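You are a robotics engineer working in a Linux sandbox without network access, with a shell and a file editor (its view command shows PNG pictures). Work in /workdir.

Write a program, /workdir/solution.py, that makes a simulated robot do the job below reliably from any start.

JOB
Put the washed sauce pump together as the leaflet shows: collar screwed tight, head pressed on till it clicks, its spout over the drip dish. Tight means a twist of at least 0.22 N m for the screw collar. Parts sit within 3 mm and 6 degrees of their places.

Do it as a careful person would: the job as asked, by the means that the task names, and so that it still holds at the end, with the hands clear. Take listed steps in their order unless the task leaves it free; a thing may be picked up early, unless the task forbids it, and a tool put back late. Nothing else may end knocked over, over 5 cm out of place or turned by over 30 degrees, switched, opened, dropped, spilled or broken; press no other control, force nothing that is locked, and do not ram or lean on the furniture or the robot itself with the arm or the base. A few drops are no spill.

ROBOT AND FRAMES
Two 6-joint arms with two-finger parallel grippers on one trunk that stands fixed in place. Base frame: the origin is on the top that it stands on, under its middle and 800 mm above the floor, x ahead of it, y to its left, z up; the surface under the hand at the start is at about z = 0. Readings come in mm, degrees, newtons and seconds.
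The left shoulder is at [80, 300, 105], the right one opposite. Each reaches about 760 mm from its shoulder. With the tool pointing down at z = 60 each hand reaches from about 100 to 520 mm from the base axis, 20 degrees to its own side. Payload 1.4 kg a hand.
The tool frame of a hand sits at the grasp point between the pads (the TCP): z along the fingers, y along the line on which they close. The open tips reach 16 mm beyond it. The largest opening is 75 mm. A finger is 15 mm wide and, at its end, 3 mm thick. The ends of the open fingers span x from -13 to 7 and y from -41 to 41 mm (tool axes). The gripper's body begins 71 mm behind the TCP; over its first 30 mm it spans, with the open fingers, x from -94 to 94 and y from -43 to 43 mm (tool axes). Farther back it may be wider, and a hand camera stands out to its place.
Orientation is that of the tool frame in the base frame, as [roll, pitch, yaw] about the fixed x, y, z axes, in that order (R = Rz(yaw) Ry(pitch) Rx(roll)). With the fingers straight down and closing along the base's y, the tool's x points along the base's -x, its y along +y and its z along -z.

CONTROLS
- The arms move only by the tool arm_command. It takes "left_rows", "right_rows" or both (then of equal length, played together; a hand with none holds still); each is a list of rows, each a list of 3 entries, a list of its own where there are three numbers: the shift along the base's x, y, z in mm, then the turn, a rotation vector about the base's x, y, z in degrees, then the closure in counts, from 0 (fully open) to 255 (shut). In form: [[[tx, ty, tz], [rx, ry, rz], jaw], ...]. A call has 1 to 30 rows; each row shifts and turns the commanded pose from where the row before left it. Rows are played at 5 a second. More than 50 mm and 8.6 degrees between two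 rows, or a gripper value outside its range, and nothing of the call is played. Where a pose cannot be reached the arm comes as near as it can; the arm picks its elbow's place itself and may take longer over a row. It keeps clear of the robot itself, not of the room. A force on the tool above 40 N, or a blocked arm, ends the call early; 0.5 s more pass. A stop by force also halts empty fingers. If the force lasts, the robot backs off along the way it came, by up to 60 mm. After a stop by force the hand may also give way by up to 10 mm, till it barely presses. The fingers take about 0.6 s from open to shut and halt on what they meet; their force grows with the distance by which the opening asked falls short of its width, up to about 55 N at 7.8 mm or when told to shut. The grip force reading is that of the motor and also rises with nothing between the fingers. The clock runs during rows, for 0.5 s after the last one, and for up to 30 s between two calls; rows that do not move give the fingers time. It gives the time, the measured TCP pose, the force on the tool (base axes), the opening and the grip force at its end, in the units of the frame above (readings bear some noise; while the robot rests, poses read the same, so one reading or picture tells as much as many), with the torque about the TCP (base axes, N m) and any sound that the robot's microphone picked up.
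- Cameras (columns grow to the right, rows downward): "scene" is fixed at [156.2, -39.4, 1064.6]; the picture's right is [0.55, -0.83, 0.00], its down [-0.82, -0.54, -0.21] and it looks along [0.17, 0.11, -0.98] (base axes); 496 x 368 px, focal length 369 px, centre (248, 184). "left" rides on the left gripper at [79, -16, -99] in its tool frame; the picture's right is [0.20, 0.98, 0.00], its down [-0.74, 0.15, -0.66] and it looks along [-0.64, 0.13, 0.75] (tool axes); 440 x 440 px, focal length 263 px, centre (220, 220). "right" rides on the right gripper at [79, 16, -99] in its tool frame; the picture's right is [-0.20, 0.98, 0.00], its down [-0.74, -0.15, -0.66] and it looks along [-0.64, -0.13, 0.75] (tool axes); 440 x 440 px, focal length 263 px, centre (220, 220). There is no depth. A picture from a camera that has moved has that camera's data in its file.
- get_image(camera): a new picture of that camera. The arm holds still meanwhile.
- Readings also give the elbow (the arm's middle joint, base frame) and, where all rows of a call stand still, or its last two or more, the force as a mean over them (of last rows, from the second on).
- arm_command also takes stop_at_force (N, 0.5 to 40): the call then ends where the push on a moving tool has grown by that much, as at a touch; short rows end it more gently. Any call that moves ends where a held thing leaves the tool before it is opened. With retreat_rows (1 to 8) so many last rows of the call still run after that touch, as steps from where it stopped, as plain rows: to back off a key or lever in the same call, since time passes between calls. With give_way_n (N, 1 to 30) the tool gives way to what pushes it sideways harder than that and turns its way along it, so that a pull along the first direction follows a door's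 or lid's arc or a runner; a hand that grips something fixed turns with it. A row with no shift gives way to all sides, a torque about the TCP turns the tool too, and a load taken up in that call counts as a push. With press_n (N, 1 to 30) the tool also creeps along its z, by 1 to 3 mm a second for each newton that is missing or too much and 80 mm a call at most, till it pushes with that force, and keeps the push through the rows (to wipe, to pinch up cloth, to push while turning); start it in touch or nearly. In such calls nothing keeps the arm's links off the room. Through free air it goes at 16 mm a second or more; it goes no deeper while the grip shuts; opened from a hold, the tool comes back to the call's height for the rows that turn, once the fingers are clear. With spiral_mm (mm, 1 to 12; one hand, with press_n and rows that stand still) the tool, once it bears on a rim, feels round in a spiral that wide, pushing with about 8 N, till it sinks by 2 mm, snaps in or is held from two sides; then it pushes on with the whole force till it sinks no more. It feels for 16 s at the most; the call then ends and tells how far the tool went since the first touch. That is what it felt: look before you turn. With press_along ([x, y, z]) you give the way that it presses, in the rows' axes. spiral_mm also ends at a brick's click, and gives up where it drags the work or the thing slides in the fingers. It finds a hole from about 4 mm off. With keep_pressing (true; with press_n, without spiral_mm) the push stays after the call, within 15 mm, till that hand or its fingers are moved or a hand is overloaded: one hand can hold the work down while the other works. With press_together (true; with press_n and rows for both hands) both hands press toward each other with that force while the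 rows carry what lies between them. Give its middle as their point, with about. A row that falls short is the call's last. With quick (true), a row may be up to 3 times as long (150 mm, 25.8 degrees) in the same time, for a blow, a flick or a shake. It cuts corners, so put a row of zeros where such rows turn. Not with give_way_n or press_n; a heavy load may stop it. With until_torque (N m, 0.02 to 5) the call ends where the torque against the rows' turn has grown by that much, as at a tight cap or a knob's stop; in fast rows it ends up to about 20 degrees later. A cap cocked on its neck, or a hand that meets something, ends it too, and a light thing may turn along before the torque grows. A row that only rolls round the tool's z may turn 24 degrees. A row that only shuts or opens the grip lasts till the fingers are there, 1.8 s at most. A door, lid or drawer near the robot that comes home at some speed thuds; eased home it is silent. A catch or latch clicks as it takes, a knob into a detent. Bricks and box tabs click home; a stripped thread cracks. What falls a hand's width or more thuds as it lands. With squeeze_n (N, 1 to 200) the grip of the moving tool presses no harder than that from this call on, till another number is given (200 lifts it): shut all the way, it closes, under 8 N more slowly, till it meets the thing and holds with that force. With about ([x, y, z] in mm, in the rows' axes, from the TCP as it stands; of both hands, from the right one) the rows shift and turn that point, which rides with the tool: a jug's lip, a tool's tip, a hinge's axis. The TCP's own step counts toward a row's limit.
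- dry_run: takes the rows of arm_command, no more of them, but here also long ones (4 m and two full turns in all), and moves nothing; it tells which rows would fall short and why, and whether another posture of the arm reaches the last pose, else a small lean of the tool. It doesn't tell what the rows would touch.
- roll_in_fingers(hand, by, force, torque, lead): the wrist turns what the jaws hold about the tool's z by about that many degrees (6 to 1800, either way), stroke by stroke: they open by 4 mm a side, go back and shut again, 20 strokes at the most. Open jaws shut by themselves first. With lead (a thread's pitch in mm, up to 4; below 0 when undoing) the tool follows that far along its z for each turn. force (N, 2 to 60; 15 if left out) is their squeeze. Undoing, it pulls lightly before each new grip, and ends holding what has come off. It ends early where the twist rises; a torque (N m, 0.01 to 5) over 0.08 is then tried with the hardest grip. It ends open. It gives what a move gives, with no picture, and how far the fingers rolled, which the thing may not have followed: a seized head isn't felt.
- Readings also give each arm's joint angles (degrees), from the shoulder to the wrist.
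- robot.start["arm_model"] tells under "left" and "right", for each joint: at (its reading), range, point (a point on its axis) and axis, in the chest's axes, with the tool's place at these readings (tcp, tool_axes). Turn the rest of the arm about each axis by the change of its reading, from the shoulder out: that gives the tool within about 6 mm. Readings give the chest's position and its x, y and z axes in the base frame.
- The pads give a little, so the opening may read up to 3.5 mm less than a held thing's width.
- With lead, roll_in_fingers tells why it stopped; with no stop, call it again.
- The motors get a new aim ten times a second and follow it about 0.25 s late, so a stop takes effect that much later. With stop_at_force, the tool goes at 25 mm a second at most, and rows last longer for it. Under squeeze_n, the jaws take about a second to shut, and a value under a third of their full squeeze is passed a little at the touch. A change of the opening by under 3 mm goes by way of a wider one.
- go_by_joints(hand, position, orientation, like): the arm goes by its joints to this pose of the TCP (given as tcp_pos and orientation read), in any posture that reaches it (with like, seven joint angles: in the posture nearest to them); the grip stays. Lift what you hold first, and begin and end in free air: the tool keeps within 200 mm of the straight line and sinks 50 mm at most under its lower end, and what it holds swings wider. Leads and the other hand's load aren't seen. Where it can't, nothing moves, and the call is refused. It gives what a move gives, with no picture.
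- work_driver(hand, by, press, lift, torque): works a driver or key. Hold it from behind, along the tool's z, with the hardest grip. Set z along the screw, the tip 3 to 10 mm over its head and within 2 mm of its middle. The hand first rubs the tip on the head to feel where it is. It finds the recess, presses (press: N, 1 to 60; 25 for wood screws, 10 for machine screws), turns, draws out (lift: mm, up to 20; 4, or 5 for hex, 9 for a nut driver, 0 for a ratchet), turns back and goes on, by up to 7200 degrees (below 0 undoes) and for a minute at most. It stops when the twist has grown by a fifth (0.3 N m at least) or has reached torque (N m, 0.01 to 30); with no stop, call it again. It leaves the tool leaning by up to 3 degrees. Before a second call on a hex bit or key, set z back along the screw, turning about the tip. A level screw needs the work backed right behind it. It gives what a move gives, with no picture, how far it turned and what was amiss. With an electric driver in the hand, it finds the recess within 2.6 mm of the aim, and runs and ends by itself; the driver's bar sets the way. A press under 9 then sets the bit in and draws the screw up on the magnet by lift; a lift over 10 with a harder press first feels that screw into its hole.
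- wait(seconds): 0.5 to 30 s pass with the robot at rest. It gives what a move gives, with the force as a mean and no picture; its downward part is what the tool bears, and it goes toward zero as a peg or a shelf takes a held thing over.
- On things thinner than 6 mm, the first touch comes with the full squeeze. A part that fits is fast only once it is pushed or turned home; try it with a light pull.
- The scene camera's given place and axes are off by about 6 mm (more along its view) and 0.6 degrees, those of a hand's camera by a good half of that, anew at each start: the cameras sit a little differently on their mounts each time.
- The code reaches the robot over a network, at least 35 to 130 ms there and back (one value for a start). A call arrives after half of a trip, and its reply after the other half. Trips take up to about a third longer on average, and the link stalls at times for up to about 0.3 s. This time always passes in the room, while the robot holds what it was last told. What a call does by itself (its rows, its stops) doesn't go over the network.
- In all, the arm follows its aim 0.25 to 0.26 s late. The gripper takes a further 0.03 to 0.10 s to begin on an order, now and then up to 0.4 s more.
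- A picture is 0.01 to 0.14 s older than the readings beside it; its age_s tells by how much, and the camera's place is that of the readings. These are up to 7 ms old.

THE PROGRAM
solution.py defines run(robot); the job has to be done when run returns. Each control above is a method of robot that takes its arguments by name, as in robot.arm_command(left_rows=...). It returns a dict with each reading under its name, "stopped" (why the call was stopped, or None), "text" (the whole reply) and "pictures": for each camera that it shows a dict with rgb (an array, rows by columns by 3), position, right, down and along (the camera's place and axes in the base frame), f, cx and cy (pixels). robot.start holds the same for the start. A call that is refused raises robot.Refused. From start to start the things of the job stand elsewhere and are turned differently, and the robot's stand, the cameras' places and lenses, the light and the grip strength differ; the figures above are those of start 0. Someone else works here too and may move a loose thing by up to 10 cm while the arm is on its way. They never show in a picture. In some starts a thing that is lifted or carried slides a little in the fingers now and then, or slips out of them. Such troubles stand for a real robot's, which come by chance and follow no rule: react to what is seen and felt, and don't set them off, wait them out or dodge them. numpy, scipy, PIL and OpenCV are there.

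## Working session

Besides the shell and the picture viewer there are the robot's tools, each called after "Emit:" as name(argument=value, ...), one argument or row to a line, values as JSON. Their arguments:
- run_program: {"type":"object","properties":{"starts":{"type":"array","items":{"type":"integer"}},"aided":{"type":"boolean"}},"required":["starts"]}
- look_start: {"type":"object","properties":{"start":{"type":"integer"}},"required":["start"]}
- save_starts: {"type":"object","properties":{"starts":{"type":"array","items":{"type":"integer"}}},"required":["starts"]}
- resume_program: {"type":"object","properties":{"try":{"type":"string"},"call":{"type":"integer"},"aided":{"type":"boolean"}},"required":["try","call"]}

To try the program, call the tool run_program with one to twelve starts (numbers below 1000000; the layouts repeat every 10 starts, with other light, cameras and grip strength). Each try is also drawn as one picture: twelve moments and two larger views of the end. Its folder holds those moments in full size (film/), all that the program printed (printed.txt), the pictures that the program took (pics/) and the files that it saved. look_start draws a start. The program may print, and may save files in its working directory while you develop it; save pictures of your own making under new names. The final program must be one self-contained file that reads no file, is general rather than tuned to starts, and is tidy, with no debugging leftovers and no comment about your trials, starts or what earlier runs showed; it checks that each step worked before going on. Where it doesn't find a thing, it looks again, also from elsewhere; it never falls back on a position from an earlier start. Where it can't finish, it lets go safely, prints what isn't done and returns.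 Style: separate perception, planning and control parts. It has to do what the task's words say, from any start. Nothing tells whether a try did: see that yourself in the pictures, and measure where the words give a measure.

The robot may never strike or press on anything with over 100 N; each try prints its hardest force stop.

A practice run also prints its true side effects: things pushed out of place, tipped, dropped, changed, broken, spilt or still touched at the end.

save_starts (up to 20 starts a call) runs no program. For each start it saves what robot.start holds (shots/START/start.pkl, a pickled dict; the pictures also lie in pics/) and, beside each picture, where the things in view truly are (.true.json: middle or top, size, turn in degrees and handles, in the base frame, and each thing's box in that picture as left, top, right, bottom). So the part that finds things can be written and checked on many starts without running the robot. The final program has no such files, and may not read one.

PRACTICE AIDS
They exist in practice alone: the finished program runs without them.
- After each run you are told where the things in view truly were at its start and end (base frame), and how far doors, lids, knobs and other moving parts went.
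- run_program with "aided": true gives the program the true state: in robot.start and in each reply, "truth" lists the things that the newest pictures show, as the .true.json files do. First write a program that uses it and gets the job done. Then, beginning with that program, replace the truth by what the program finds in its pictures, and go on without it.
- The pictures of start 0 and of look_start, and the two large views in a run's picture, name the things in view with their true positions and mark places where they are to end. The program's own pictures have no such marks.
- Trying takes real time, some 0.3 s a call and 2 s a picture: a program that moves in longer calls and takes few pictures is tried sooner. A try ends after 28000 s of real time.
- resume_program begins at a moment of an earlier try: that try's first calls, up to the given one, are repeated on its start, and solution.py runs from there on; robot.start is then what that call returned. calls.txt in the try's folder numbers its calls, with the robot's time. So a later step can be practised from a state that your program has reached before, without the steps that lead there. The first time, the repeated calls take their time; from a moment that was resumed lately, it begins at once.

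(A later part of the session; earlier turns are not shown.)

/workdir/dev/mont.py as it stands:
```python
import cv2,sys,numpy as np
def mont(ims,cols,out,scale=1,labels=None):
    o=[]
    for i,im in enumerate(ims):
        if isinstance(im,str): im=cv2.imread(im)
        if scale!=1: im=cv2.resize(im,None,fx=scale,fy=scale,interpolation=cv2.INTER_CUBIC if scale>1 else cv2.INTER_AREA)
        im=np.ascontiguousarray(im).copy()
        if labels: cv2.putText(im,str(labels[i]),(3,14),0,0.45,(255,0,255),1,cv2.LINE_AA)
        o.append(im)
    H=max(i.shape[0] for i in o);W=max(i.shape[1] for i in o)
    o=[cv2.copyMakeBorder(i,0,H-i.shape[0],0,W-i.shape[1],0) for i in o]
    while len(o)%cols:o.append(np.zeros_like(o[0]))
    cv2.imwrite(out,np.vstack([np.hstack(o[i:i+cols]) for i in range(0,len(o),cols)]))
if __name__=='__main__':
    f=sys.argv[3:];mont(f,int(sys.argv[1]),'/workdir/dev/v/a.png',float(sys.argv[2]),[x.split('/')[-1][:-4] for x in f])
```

Emit:
run_program(
  starts=[8,3,15],
  aided=true,
)

```text
start 8: the program ran to its end; ended at 173 s after 149 calls; force stops 0; side effects: none; picture: runs/004_start8/film.png
truly, at the start (base frame, mm): sauce pump stand middle [255.0, -137.0, 98.0], turned -88.0 degrees; pump lid middle [377.0, 163.0, 69.0], turned -151.0 degrees; pump barrel middle [438.0, -104.0, 92.0], turned 124.0 degrees; return spring middle [265.0, 278.0, 68.0], turned 178.0 degrees; piston middle [458.0, -32.0, 86.0], turned 66.0 degrees; drip dish middle [202.0, 150.0, 64.0], turned -90.0 degrees; screw collar middle [194.0, 254.0, 58.0], turned 56.0 degrees; pump head middle [270.0, 155.0, 80.0], turned 0.0 degrees; tongs middle [457.0, 339.0, 63.0], turned -2.0 degrees; bun bottom middle [321.0, -367.0, 28.0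]; kitchen timer middle [240.0, 350.0, 65.0], turned -65.0 degrees; tomato slice middle [345.0, -480.0, 22.0]; bun bottom middle [218.0, -368.0, 28.0]; part-fried beef patty middle [597.0, -378.0, 68.0]; pump drying board middle [292.0, 90.0, 66.0], turned -90.0 degrees; bamboo board middle [276.0, -530.0, 10.0], turned -85.0 degrees
truly, at the end (base frame, mm): sauce pump stand middle [255.0, -137.0, 98.0], turned -88.0 degrees; pump lid middle [377.0, 163.0, 69.0], turned -151.0 degrees; pump barrel middle [438.0, -104.0, 92.0], turned 124.0 degrees; return spring middle [265.0, 278.0, 68.0], turned 178.0 degrees; piston middle [458.0, -32.0, 86.0], turned 66.0 degrees; drip dish middle [202.0, 150.0, 64.0], turned -90.0 degrees; screw collar middle [194.0, 254.0, 58.0], turned 56.0 degrees; pump head middle [270.0, 155.0, 80.0], turned 0.0 degrees; dial middle [240.0, 350.0, 96.0], turned to 0.0 degrees (shut 0.0, open 355.0); kitchen timer middle [240.0, 350.0, 65.0], turned -65.0 degrees; bun bottom middle [218.0, -368.0, 28.0]; bun bottom middle [321.0, -367.0, 28.0]; tongs middle [457.0, 339.0, 63.0], turned -2.0 degrees; tomato slice middle [210.0, -494.0, 22.0]; tomato slice middle [345.0, -480.0, 22.0]; bamboo board middle [276.0, -530.0, 10.0], turned -85.0 degrees
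truly, parts that move: dial turns from 0 (shut) to 355 (open) degrees: 0 at the start, 0 to 0 on the way, 0 at the end
0.   0.8 -0.9 -0.3  0.1] F [0.8, -0.5, 0.9] t 112.2 []
right [371.8 -29.8 196.3] err [-0.2 -0.5  0.1] [-0.2 -0.  -0.4] dq [ 0.1 -0.  -0.1  0.1 -0.4  0.4] F [-3.9, -4.1, -4.8] t 128.1 []
right [367.3  -2.3 219.5] err [0.5 0.2 1.8] [ 0.3  0.1 -0. ] dq [-0.1  0.1 -0.7  0.3  0.3 -0. ] F [-4.0, -6.5, -5.1] t 130.5 []
right [306.1  92.4 221.9] err [ 0.3 -1.1  1.1] [ 0.3  0.2 -0.1] dq [-0.2 -0.3  0.1  0.   0.2  0. ] F [2.9, 4.8, 3.0] t 132.3 []
right [279.5  88.6 214.1] err [ 2.5  0.6 -2. ] [-0.4 -0.2 -0. ] dq [-0.2  0.4 -0.  -0.2 -0.3 -0.4] F [-0.1, 3.5, 1.2] t 133.4 []
right [306.1  92.4 221.9] err [-1.8 -1.5  0.2] [ 0.1  0.3 -0. ] dq [ 0.1 -0.4  0.4  0.2  0.2  0.3] F [-1.5, -7.6, -3.8] t 134.3 []
right [332.2  94.2 230.1] err [-2.7 -1.3  0.7] [-0.1  0.2 -0.1] dq [ 0.2 -0.2 -0.1  0.7  0.   0.5] F [-1.2, -3.3, -1.4] t 135.3 []
right [306.1  92.4 221.9] err [ 1.8 -0.6 -0.3] [-0.6 -0.2 -0.1] dq [-0.2  0.4 -0.4  0.4 -0.4 -0.3] F [1.0, 8.2, 4.4] t 136.3 []
right [358.3  20.7 207.8] err [-1.   4.9 -3.7] [-0.3  0.4  0.4] dq [ 0.3  1.  -0.7  0.2  0.2  0.1] F [1.1, 5.4, 1.6] t 137.7 []
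right [431.9  46.4 223.8] err [-2.1 -0.5 -0.1] [-0.3  0.3 -0. ] dq [ 0.1 -0.1 -0.1  0.7 -0.   0.2] F [-4.3, -5.3, -3.6] t 139.1 []
right [259.7 139.9 209. ] err [1.7 1.4 3.6] [0.4 0.  0.1] dq [-0.2  0.4 -1.5  0.5  0.1 -0.3] F [-1.1, -7.3, -4.6] t 141.1 []
right [242.  160.8 211.1] err [ 2.1 -1.6  3.8] [0.  0.3 0.3] dq [-0.3 -0.8  0.3 -0.1  0.4 -0.8] F [0.4, -3.7, 0.3] t 142.6 []
right [391.4 116.7 186.7] err [ 2.2 -2.8  4.5] [ 0.1 -0.4 -0.1] dq [-0.3 -0.4  0.  -0.  -0.3 -0.2] F [1.2, 3.4, 3.1] t 144.3 []
right [ 482.4 -128.5  193. ] err [ 1.4  1.4 -1.2] [0.  0.5 0.2] dq [-0.   0.5 -0.8  0.4  0.3 -0.4] F [3.7, 4.9, 1.8] t 147.8 []
right [ 357.2 -206.4  183.3] err [1.4 0.8 0.6] [-0.1 -0.1 -0.1] dq [ 0.   0.4 -0.5  0.2 -0.1  0.1] F [1.5, 1.0, 1.1] t 150.2 []
right [ 281.8 -232.   192.2] err [2.1 1.1 1.7] [-0.1 -0.2  0.2] dq [-0.1  0.5 -0.6 -0.  -0.1 -0.4] F [2.7, 1.2, 2.4] t 151.8 []
right [ 325.4 -189.5  185.5] err [0.6 0.8 0.2] [0.4 0.2 0.2] dq [-0.  -0.1 -0.1 -0.2  0.4 -0.2] F [1.7, 0.6, 1.7] t 153.8 []
right [ 356.6 -177.9  194.6] err [-0.7  0.7 -1.9] [-0.   0.4  0.1] dq [0.2 0.2 0.  0.1 0.2 0.1] F [-0.3, -2.4, -0.6] t 155.8 []
right [ 291.9 -178.7  187.8] err [ 1.6 -0.6  1. ] [-0.4 -0.4  0.1] dq [-0.2  0.1  0.1 -0.1 -0.5 -0.3] F [-0.2, -1.8, -1.7] t 158.8 []
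right [ 280. -400.  260.] err [-2.2 -0.4 -1.6] [-0.3  0.5 -0.1] dq [ 0.1 -0.2  0.4  0.1 -0.6 -0.1] F [-0.1, 0.5, -2.5] t 167.7 []

start 3: the program ran to its end; ended at 169 s after 142 calls; force stops 0; side effects: none; picture: runs/004_start3/film.png
truly, at the start (base frame, mm): sauce pump stand middle [355.0, -119.0, 98.0], turned -25.0 degrees; pump lid middle [456.0, 228.0, 68.0], turned -107.0 degrees; pump barrel middle [433.0, 106.0, 98.0], turned 75.0 degrees; valve ball middle [269.0, 38.0, 61.0], turned 54.0 degrees; return spring middle [269.0, 78.0, 74.0], turned 25.0 degrees; piston middle [494.0, -11.0, 86.0], turned -76.0 degrees; drip dish middle [269.0, 268.0, 64.0], turned 73.0 degrees; screw collar middle [365.0, 118.0, 64.0], turned -2.0 degrees; pump head middle [329.0, 222.0, 80.0], turned -6.0 degrees; bun bottom middle [371.0, -317.0, 28.0]; tongs middle [507.0, 389.0, 63.0], turned -2.0 degrees; dial middle [290.0, 400.0, 96.0], turned to 0.0 degrees (shut 0.0, open 355.0); kitchen timer middle [290.0, 400.0, 65.0], turned -65.0 degrees; bun bottom middle [268.0, -318.0, 28.0]; pump drying board middle [344.0, 155.0, 66.0], turned -96.0 degrees; tomato slice middle [395.0, -430.0, 22.0]
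truly, at the end (base frame, mm): sauce pump stand middle [355.0, -119.0, 98.0], turned -25.0 degrees; pump lid middle [456.0, 228.0, 68.0], turned -107.0 degrees; pump barrel middle [433.0, 106.0, 98.0], turned 75.0 degrees; valve ball middle [269.0, 38.0, 61.0], turned 54.0 degrees; return spring middle [269.0, 78.0, 74.0], turned 25.0 degrees; piston middle [494.0, -11.0, 86.0], turned -76.0 degrees; drip dish middle [269.0, 268.0, 64.0], turned 73.0 degrees; screw collar middle [365.0, 118.0, 64.0], turned -2.0 degrees; pump head middle [329.0, 222.0, 80.0], turned -6.0 degrees; dial middle [290.0, 400.0, 96.0], turned to 0.0 degrees (shut 0.0, open 355.0); kitchen timer middle [290.0, 400.0, 65.0], turned -65.0 degrees; bun bottom middle [268.0, -318.0, 28.0]; bun bottom middle [371.0, -317.0, 28.0]; bamboo board middle [326.0, -480.0, 10.0], turned -85.0 degrees; tomato slice middle [395.0, -430.0, 22.0]; lettuce leaf middle [287.0, -546.0, 21.0], its own corners [[262.0, -495.0, 19.0], [236.0, -579.0, 21.0], [327.0, -574.0, 27.0], [326.0, -499.0, 23.0]], 100% lying open
truly, parts that move: dial turns from 0 (shut) to 355 (open) degrees: 0 at the start, 0 to 0 on the way, 0 at the end
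.3  0.2  0. ] F [-2.3, -2.6, -2.6] t 123.1 []
right [ 273.  -123.5  205.4] err [ 2.2 -0.5 -0.8] [-0.1 -0.  -0.1] dq [-0.4  0.2  0.  -0.2  0.  -0.3] F [1.2, 0.3, 0.5] t 124.1 []
right [205.  -12.  184.5] err [-0.4 -3.   0. ] [-0.4 -0.3 -0.1] dq [ 0.  -0.6  0.6  0.1 -0.5  0. ] F [0.7, -1.3, -0.3] t 125.7 []
right [ 280. -400.  260.] err [-0.1 -1.3 -1.3] [-0.1  0.4 -0.2] dq [-0.   0.2  0.1  0.  -0.3 -0.1] F [1.0, -0.5, 1.1] t 130.6 []
right [213.   84.6 192.8] err [ 1.3 -1.8  0.9] [-0.2 -0.7 -0.1] dq [-0.2 -0.2 -0.2  0.2 -0.6 -0.1] F [-3.7, -3.3, -2.7] t 135.2 []
right [382.6  21.3 198.3] err [-2.6 -0.1  0.9] [0.1 0.2 0.3] dq [ 0.1 -0.2  0.2  0.4  0.3 -0.2] F [-0.3, -0.8, 0.2] t 137.8 []
right [354.3  13.5 293.4] err [ 2.7 -2.6 -2.8] [-0.1  0.2 -0. ] dq [-0.6  0.2  0.3  0.1  0.2 -0.6] F [-1.4, 0.6, -2.7] t 139.4 []
right [415.7  25.1 181. ] err [-0.6 -1.2  2.1] [ 0.  -0.1  0.1] dq [-0.1 -0.3 -0.   0.3 -0.  -0.3] F [-6.0, -3.8, -3.5] t 141.1 []
right [327.6 128.8 211.7] err [ 0.4 -2.6  1.6] [-0.1 -0.3 -0.4] dq [-0.2 -0.8  1.  -0.4 -0.3  0.2] F [-7.4, -4.3, -3.8] t 142.7 []
right [261.6 155.7 284.7] err [ 2.2  0.4 -4. ] [-0.1  0.2 -0.1] dq [-0.2  0.2  0.7 -0.6  0.2 -0.1] F [3.8, 2.7, 2.5] t 144.5 []
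right [232.3 127.2 215.7] err [ 1.9  0.4 -2.2] [-0.1  0.3 -0.1] dq [-0.2  0.4 -0.2  0.1  0.2 -0.1] F [-1.0, -2.0, -1.6] t 146.4 []
right [225.3  86.5 215. ] err [ 1.   0.9 -3.3] [-0.3 -0.3  0.4] dq [ 0.1  0.6 -0.5  0.2 -0.4 -0.5] F [1.3, 0.8, 0.8] t 148.4 []
right [283.2  -9.8 228.5] err [ 1.4  0.3 -1.4] [0.1 0.  0.3] dq [-0.2  0.5 -0.2  0.1  0.2 -0.6] F [-0.9, 1.2, -1.2] t 150.3 []
right [260.2 -61.5 195.5] err [2.1 0.3 0. ] [ 0.3  0.1 -0.5] dq [-0.3  0.2 -0.2 -0.2  0.2  0.2] F [2.1, -0.7, -0.1] t 152.1 []
right [286.1 -57.5 182.8] err [-1.2 -1.4 -0.9] [-0.1  0.3  0.1] dq [-0.2 -0.1  0.2  0.3  0.1 -0.3] F [-1.9, -0.6, -0.4] t 153.8 []
right [260.3 -50.3 187.8] err [ 2.3 -1.6 -2.3] [-0.1 -0.4 -0.2] dq [-0.4 -0.1  0.5 -0.6 -0.4 -0.1] F [3.9, 1.5, 2.3] t 154.8 []
right [286.1 -57.5 182.8] err [-1.4 -0.4 -0.9] [0.  0.5 0.1] dq [-0.1 -0.1  0.3  0.2  0.2 -0.1] F [-1.3, -0.2, -1.4] t 155.8 []
right [312.1 -66.6 178.1] err [-1.4 -0.5 -0. ] [ 0.2  0.3 -0.1] dq [-0.1 -0.3  0.3  0.1  0.2  0.2] F [-3.6, 0.0, -1.9] t 156.8 []
right [286.1 -57.5 182.8] err [ 2.1 -0.7 -1.2] [-0.3 -0.1 -0.1] dq [-0.2  0.3 -0.2 -0.  -0.3 -0.1] F [4.9, 1.4, 2.7] t 157.8 []
right [ 280. -400.  260.] err [ 0.4  0.6 -0.6] [ 0.3  0.  -0. ] dq [ 0.1  0.2 -0.   0.   0.1  0.2] F [1.6, 1.0, 0.6] t 163.6 []

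start 15: the program ran to its end; ended at 212 s after 181 calls; force stops 0; side effects: none; picture: runs/004_start15/film.png
truly, at the start (base frame, mm): sauce pump stand middle [325.0, -211.0, 96.0], turned -27.0 degrees; pump lid middle [410.0, 145.0, 69.0], turned -90.0 degrees; pump barrel middle [496.0, -133.0, 92.0], turned -111.0 degrees; valve ball middle [263.0, -67.0, 55.0], turned 144.0 degrees; return spring middle [354.0, 255.0, 68.0], turned 176.0 degrees; piston middle [509.0, -68.0, 86.0], turned 45.0 degrees; drip dish middle [271.0, 264.0, 58.0], turned 4.0 degrees; screw collar middle [232.0, 60.0, 64.0], turned -91.0 degrees; pump head middle [283.0, 149.0, 68.0], turned 100.0 degrees; bun bottom middle [371.0, -367.0, 28.0]; dial middle [290.0, 350.0, 96.0], turned to 0.0 degrees (shut 0.0, open 355.0); tongs middle [507.0, 339.0, 63.0], turned -2.0 degrees; kitchen timer middle [290.0, 350.0, 65.0], turned -65.0 degrees; bun bottom middle [268.0, -368.0, 28.0]; tomato slice middle [395.0, -480.0, 22.0]; pump drying board middle [342.0, 90.0, 66.0], turned -90.0 degrees
truly, at the end (base frame, mm): sauce pump stand middle [325.0, -211.0, 96.0], turned -27.0 degrees; pump lid middle [410.0, 145.0, 69.0], turned -90.0 degrees; pump barrel middle [496.0, -133.0, 92.0], turned -111.0 degrees; valve ball middle [263.0, -67.0, 55.0], turned 144.0 degrees; return spring middle [354.0, 255.0, 68.0], turned 176.0 degrees; piston middle [509.0, -68.0, 86.0], turned 45.0 degrees; drip dish middle [271.0, 264.0, 58.0], turned 4.0 degrees; screw collar middle [232.0, 60.0, 64.0], turned -91.0 degrees; pump head middle [283.0, 149.0, 68.0], turned 100.0 degrees; dial middle [290.0, 350.0, 96.0], turned to 0.0 degrees (shut 0.0, open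 355.0); kitchen timer middle [290.0, 350.0, 65.0], turned -65.0 degrees; bun bottom middle [268.0, -368.0, 28.0]; bun bottom middle [371.0, -367.0, 28.0]; tomato slice middle [260.0, -494.0, 22.0]; tomato slice middle [395.0, -480.0, 22.0]; bamboo board middle [326.0, -530.0, 10.0], turned -85.0 degrees
truly, parts that move: dial turns from 0 (shut) to 355 (open) degrees: 0 at the start, 0 to 0 on the way, 0 at the end
.8  0.8 -0.2 -0.1] F [4.5, 2.1, 1.1] t 168.4 []
right [285.5 166.9 189.9] err [ 0.9 -2.6  2.3] [-0.1 -0.4 -0.1] dq [-0.2 -0.4 -0.   0.5 -0.3 -0.3] F [-2.0, -2.4, -0.9] t 169.9 []
right [354.7 144.4 199.7] err [-1.4 -0.8 -1.2] [-0.2 -0.3  0.1] dq [ 0.1 -0.5  1.  -0.5 -0.2 -0.2] F [-7.8, -4.6, -2.5] t 171.4 []
right [437.7 -31.5 194.6] err [-0.2  1.7 -1.1] [ 0.4  0.5 -0.2] dq [ 0.1  0.1  0.2 -0.3  0.5  0.4] F [0.9, 0.9, 0.2] t 174.4 []
right [434.3 -29.5 195.9] err [ 0.4  0.3 -0.3] [ 0.1  0.4 -0.2] dq [-0.   0.2 -0.2  0.1  0.1  0.2] F [6.8, 0.8, 2.6] t 176.1 []
right [447.9 -22.1 195.9] err [-1.8  0.1  0.7] [-0.3 -0.4  0.3] dq [ 0.1 -0.3  0.2  0.1 -0.3 -0.4] F [5.1, 1.3, 1.6] t 177.8 []
right [429.6 -27.5 190.7] err [ 0.2 -1.4 -0.7] [0.4 0.1 0. ] dq [-0.3 -0.2  0.5 -0.4  0.5 -0.2] F [3.2, 0.7, 1.2] t 179.5 []
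right [408.8  56.  221. ] err [-0.8 -1.7  0.8] [0.4 0.  0.1] dq [-0.3 -0.6  0.8 -0.4  0.4 -0.1] F [-5.9, -4.3, -3.5] t 181.2 []
right [466.6 -43.6 195.5] err [-0.9 -0.7  3.8] [ 0.4 -0.1  0.2] dq [-0.2 -0.  -0.6  0.6  0.5 -0.4] F [-3.1, -1.5, -2.8] t 182.9 []
right [262.4 127.5 203.6] err [ 0.7 -1.7 -0.4] [-0.  -0.  -0.4] dq [-0.2 -0.5  1.  -0.5 -0.1  0.2] F [3.2, 4.5, 2.2] t 186.7 []
right [232.4 154.6 185.6] err [-2.8  0.2  2.3] [ 0.  -0.4 -0.4] dq [ 0.3 -1.3  1.5 -1.1 -0.4  0.9] F [0.9, 0.5, 0.1] t 188.9 []
right [ 321.4 -126.6  232.2] err [-1.   1.   1.3] [ 0.2 -0.5  0.4] dq [ 0.1 -0.3  0.1 -0.1  0.1 -0.3] F [2.2, -0.2, 1.4] t 192.4 []
right [302.4 -80.3 193.6] err [-1.7 -1.1  3.4] [-0.2 -0.7 -0.1] dq [ 0.  -1.   0.   0.2 -0.4  0.1] F [-1.5, -1.1, -0.9] t 193.6 []
right [281.9 -70.  203.6] err [ 0.1  0.1 -0.5] [-0.4 -0.4  0.1] dq [ 0.1 -0.1 -0.1 -0.1 -0.5  0.1] F [1.4, -0.7, 0.5] t 194.7 []
right [302.4 -80.3 193.6] err [-2.6  1.1  2. ] [0.  0.3 0.1] dq [ 0.3 -0.3 -0.1  0.5  0.2  0.3] F [2.0, -0.2, 0.0] t 195.6 []
right [323.2 -92.4 183.4] err [-1.9 -0.4  2.5] [ 0.4  0.4 -0.3] dq [-0.2 -0.4  0.1  0.5  0.5  0.1] F [3.9, 0.0, 1.4] t 196.7 []
right [302.4 -80.3 193.6] err [ 1.5 -2.5  0.1] [-0.1 -0.6 -0.1] dq [-0.5 -0.3  0.1 -0.2 -0.3 -0.4] F [1.1, -0.5, 0.9] t 197.7 []
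right [ 302.8 -179.1  225.1] err [ 0.7 -0.  -0. ] [-0.3  0.   0.2] dq [ 0.1  0.3 -0.4  0.3 -0.3 -0.2] F [0.2, 1.1, -0.8] t 199.7 []
right [ 276.6 -182.7  206.2] err [-1.6  0.7  2.1] [0.4 0.1 0.1] dq [ 0.  -0.2 -0.1  0.5  0.4  0.1] F [1.4, -0.5, 1.3] t 201.1 []
right [ 280. -400.  260.] err [-0.4 -0.7  0.7] [ 0.2 -0.1 -0. ] dq [-0.4  0.2 -0.3  0.2  0.4 -0.2] F [-1.2, 1.4, -2.6] t 206.4 []
```

```bash
cd /workdir; cat > dev/data.py <<'E'
import pickle,numpy as np,cv2,sys
sys.path.insert(0,'/workdir/dev')
from kin import *
def load(run):
    log=pickle.load(open(f'/workdir/runs/{run}/log.pkl','rb'));V=[];last=None;T={}
    for i,(name,k,o) in enumerate(log):
        if 'left_tcp_pos' in o: last=o
        for x in o.get('truth',[]): T.setdefault(x['name'],x)
        for c,p in o['pictures'].items():
            V.append(dict(p,cam=c,i=i,truth={x['name']:x for x in o.get('truth',[])},read=last))
    return V,T
E
python3 - <<'E'
import sys;sys.path.insert(0,'dev')
from data import *
from mont import mont
ims=[];lab=[]
R={r:load(r)[0] for r in ('004_start8','004_start3','004_start15')}
for n in ['sauce pump stand','pump lid','pump barrel','return spring','piston','drip dish','screw collar','pump head']:
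    c=[]
    for r,V in R.items():
        for v in V[4:]:
            b=v['truth'].get(n,{}).get('box')
            if b and b[0]>3 and b[1]>3 and b[2]<437 and b[3]<250: c.append(((b[2]-b[0])*(b[3]-b[1]),r,v,b))
    c.sort(key=lambda x:-x[0])
    for a,r,v,b in c[:6]:
        s=int(max(b[2]-b[0],b[3]-b[1])*.55)+4;x,y=(b[0]+b[2])//2,(b[1]+b[3])//2
        im=cv2.getRectSubPix(v['rgb'],(2*s,2*s),(x,y))[::-1,::-1,::-1]
        im=(255*(im/255.)**.7).astype(np.uint8)
        ims.append(cv2.resize(im,(250,250),interpolation=cv2.INTER_CUBIC));lab.append(f"{r[9:]}:{v['i']}")
mont(ims,6,'dev/v/a.png',1,lab)
E
```

```text
Traceback (most recent call last):
  File "<stdin>", line 18, in <module>
  File "/workdir/dev/mont.py", line 10, in mont
    H=max(i.shape[0] for i in o);W=max(i.shape[1] for i in o)
ValueError: max() iterable argument is empty
```

View /workdir/dev/v/a.png

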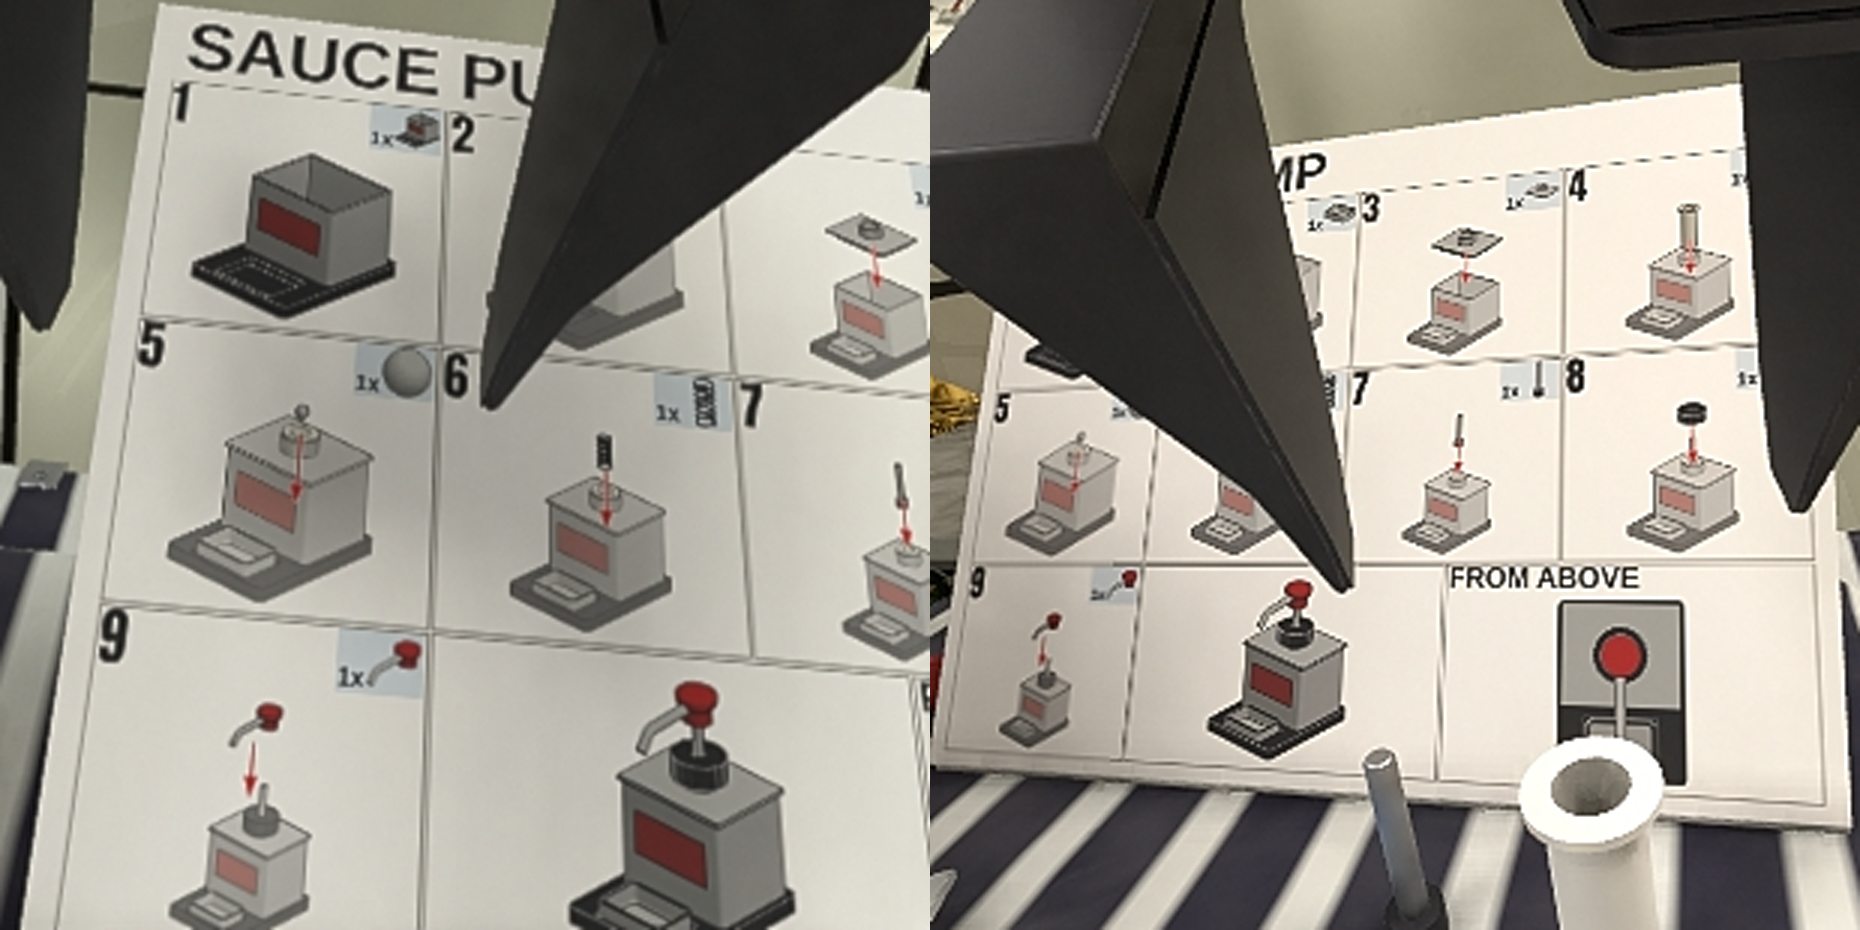

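```bash
cd /workdir; ls -la --time-style=full-iso runs/004_start*/ | grep -E "log|film.png|runs"; python3 - <<'E'
import sys;sys.path.insert(0,'dev')
from data import *
V,T=load('004_start8');print(len(V));print(list(V[10]['truth'].values())[:2],V[10]['cam'], V[10].keys())
E
ls runs/004_start8/pics | head -12
```

```text
runs/004_start15/:
-rw-r--r-- 1 agent agent  1592446 1970-01-01 00:00:00.000000000 +0000 film.png
-rw-r--r-- 1 agent agent 48287100 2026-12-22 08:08:24.654415761 +0000 log.pkl
runs/004_start3/:
-rw-r--r-- 1 agent agent  1687884 1970-01-01 00:00:00.000000000 +0000 film.png
-rw-r--r-- 1 agent agent 37685187 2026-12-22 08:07:28.530413393 +0000 log.pkl
runs/004_start8/:
-rw-r--r-- 1 agent agent  1623051 1970-01-01 00:00:00.000000000 +0000 film.png
-rw-r--r-- 1 agent agent 40041680 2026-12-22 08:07:41.222413929 +0000 log.pkl
68
[{'name': 'sauce pump stand', 'centre': [255.0, -137.0, 98.0], 'size': [124.0, 167.0, 100.0], 'yaw': -88.0, 'tilt': 0, 'foot_top_z': [48.0, 148.0]}, {'name': 'pump lid', 'centre': [377.0, 163.0, 69.0], 'size': [116.0, 96.0, 29.0], 'yaw': -151.0, 'tilt': 0, 'foot_top_z': [54.0, 83.0]}] left dict_keys(['position', 'right', 'down', 'along', 'f', 'cx', 'cy', 'age_s', 'rgb', 'cam', 'i', 'truth', 'read'])
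000_left.json
000_left.png
000_right.json
000_right.png
000_scene.json
000_scene.png
006_scene.json
006_scene.png
008_left.json
008_left.png
014_left.json
014_left.png
```

```bash
cd /workdir; cat >> dev/data.py <<'E'
def proj(v,X):
    d=np.asarray(X,float)-v['position'];z=d@v['along']
    return np.stack([v['cx']+v['f']*(d@v['right'])/z,v['cy']+v['f']*(d@v['down'])/z],-1),z
E
python3 - <<'E'
import sys;sys.path.insert(0,'dev')
from data import *
from mont import mont
ims=[];lab=[]
R={r:load(r) for r in ('004_start8','004_start3','004_start15')}
print([('box' in x) for x in R['004_start8'][0][12]['truth'].values()])
for n in ['sauce pump stand','pump lid','pump barrel','return spring','piston','drip dish','screw collar','pump head']:
    c=[]
    for r,(V,T) in R.items():
        for v in V[4:]:
            (x,y),z=proj(v,T[n]['centre']);s=np.linalg.norm(T[n]['size'])/2*263/z
            if z>0 and s*.6<x<440-s*.6 and s*.6<y<215-s*.3 and not any(q[1]==r and abs(q[2]['i']-v['i'])<7 and abs(q[0]-s)<2 for q in c): c.append((s,r,v,x,y))
    c.sort(key=lambda x:-x[0])
    for s,r,v,x,y in c[:7]:
        s=int(s*.9)+16
        im=cv2.getRectSubPix(v['rgb'],(2*s,2*s),(x,y))[::-1,::-1,::-1]
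        im=(255*(im/255.)**.7).astype(np.uint8)
        ims.append(cv2.resize(im,(240,240),interpolation=cv2.INTER_CUBIC));lab.append(f"{r[9:]}:{v['i']}")
mont(ims,7,'dev/v/b.png',1,lab)
E
```

```text
[False, False, False, False, False, False, False, False, False, False, False, False, False, False]
```

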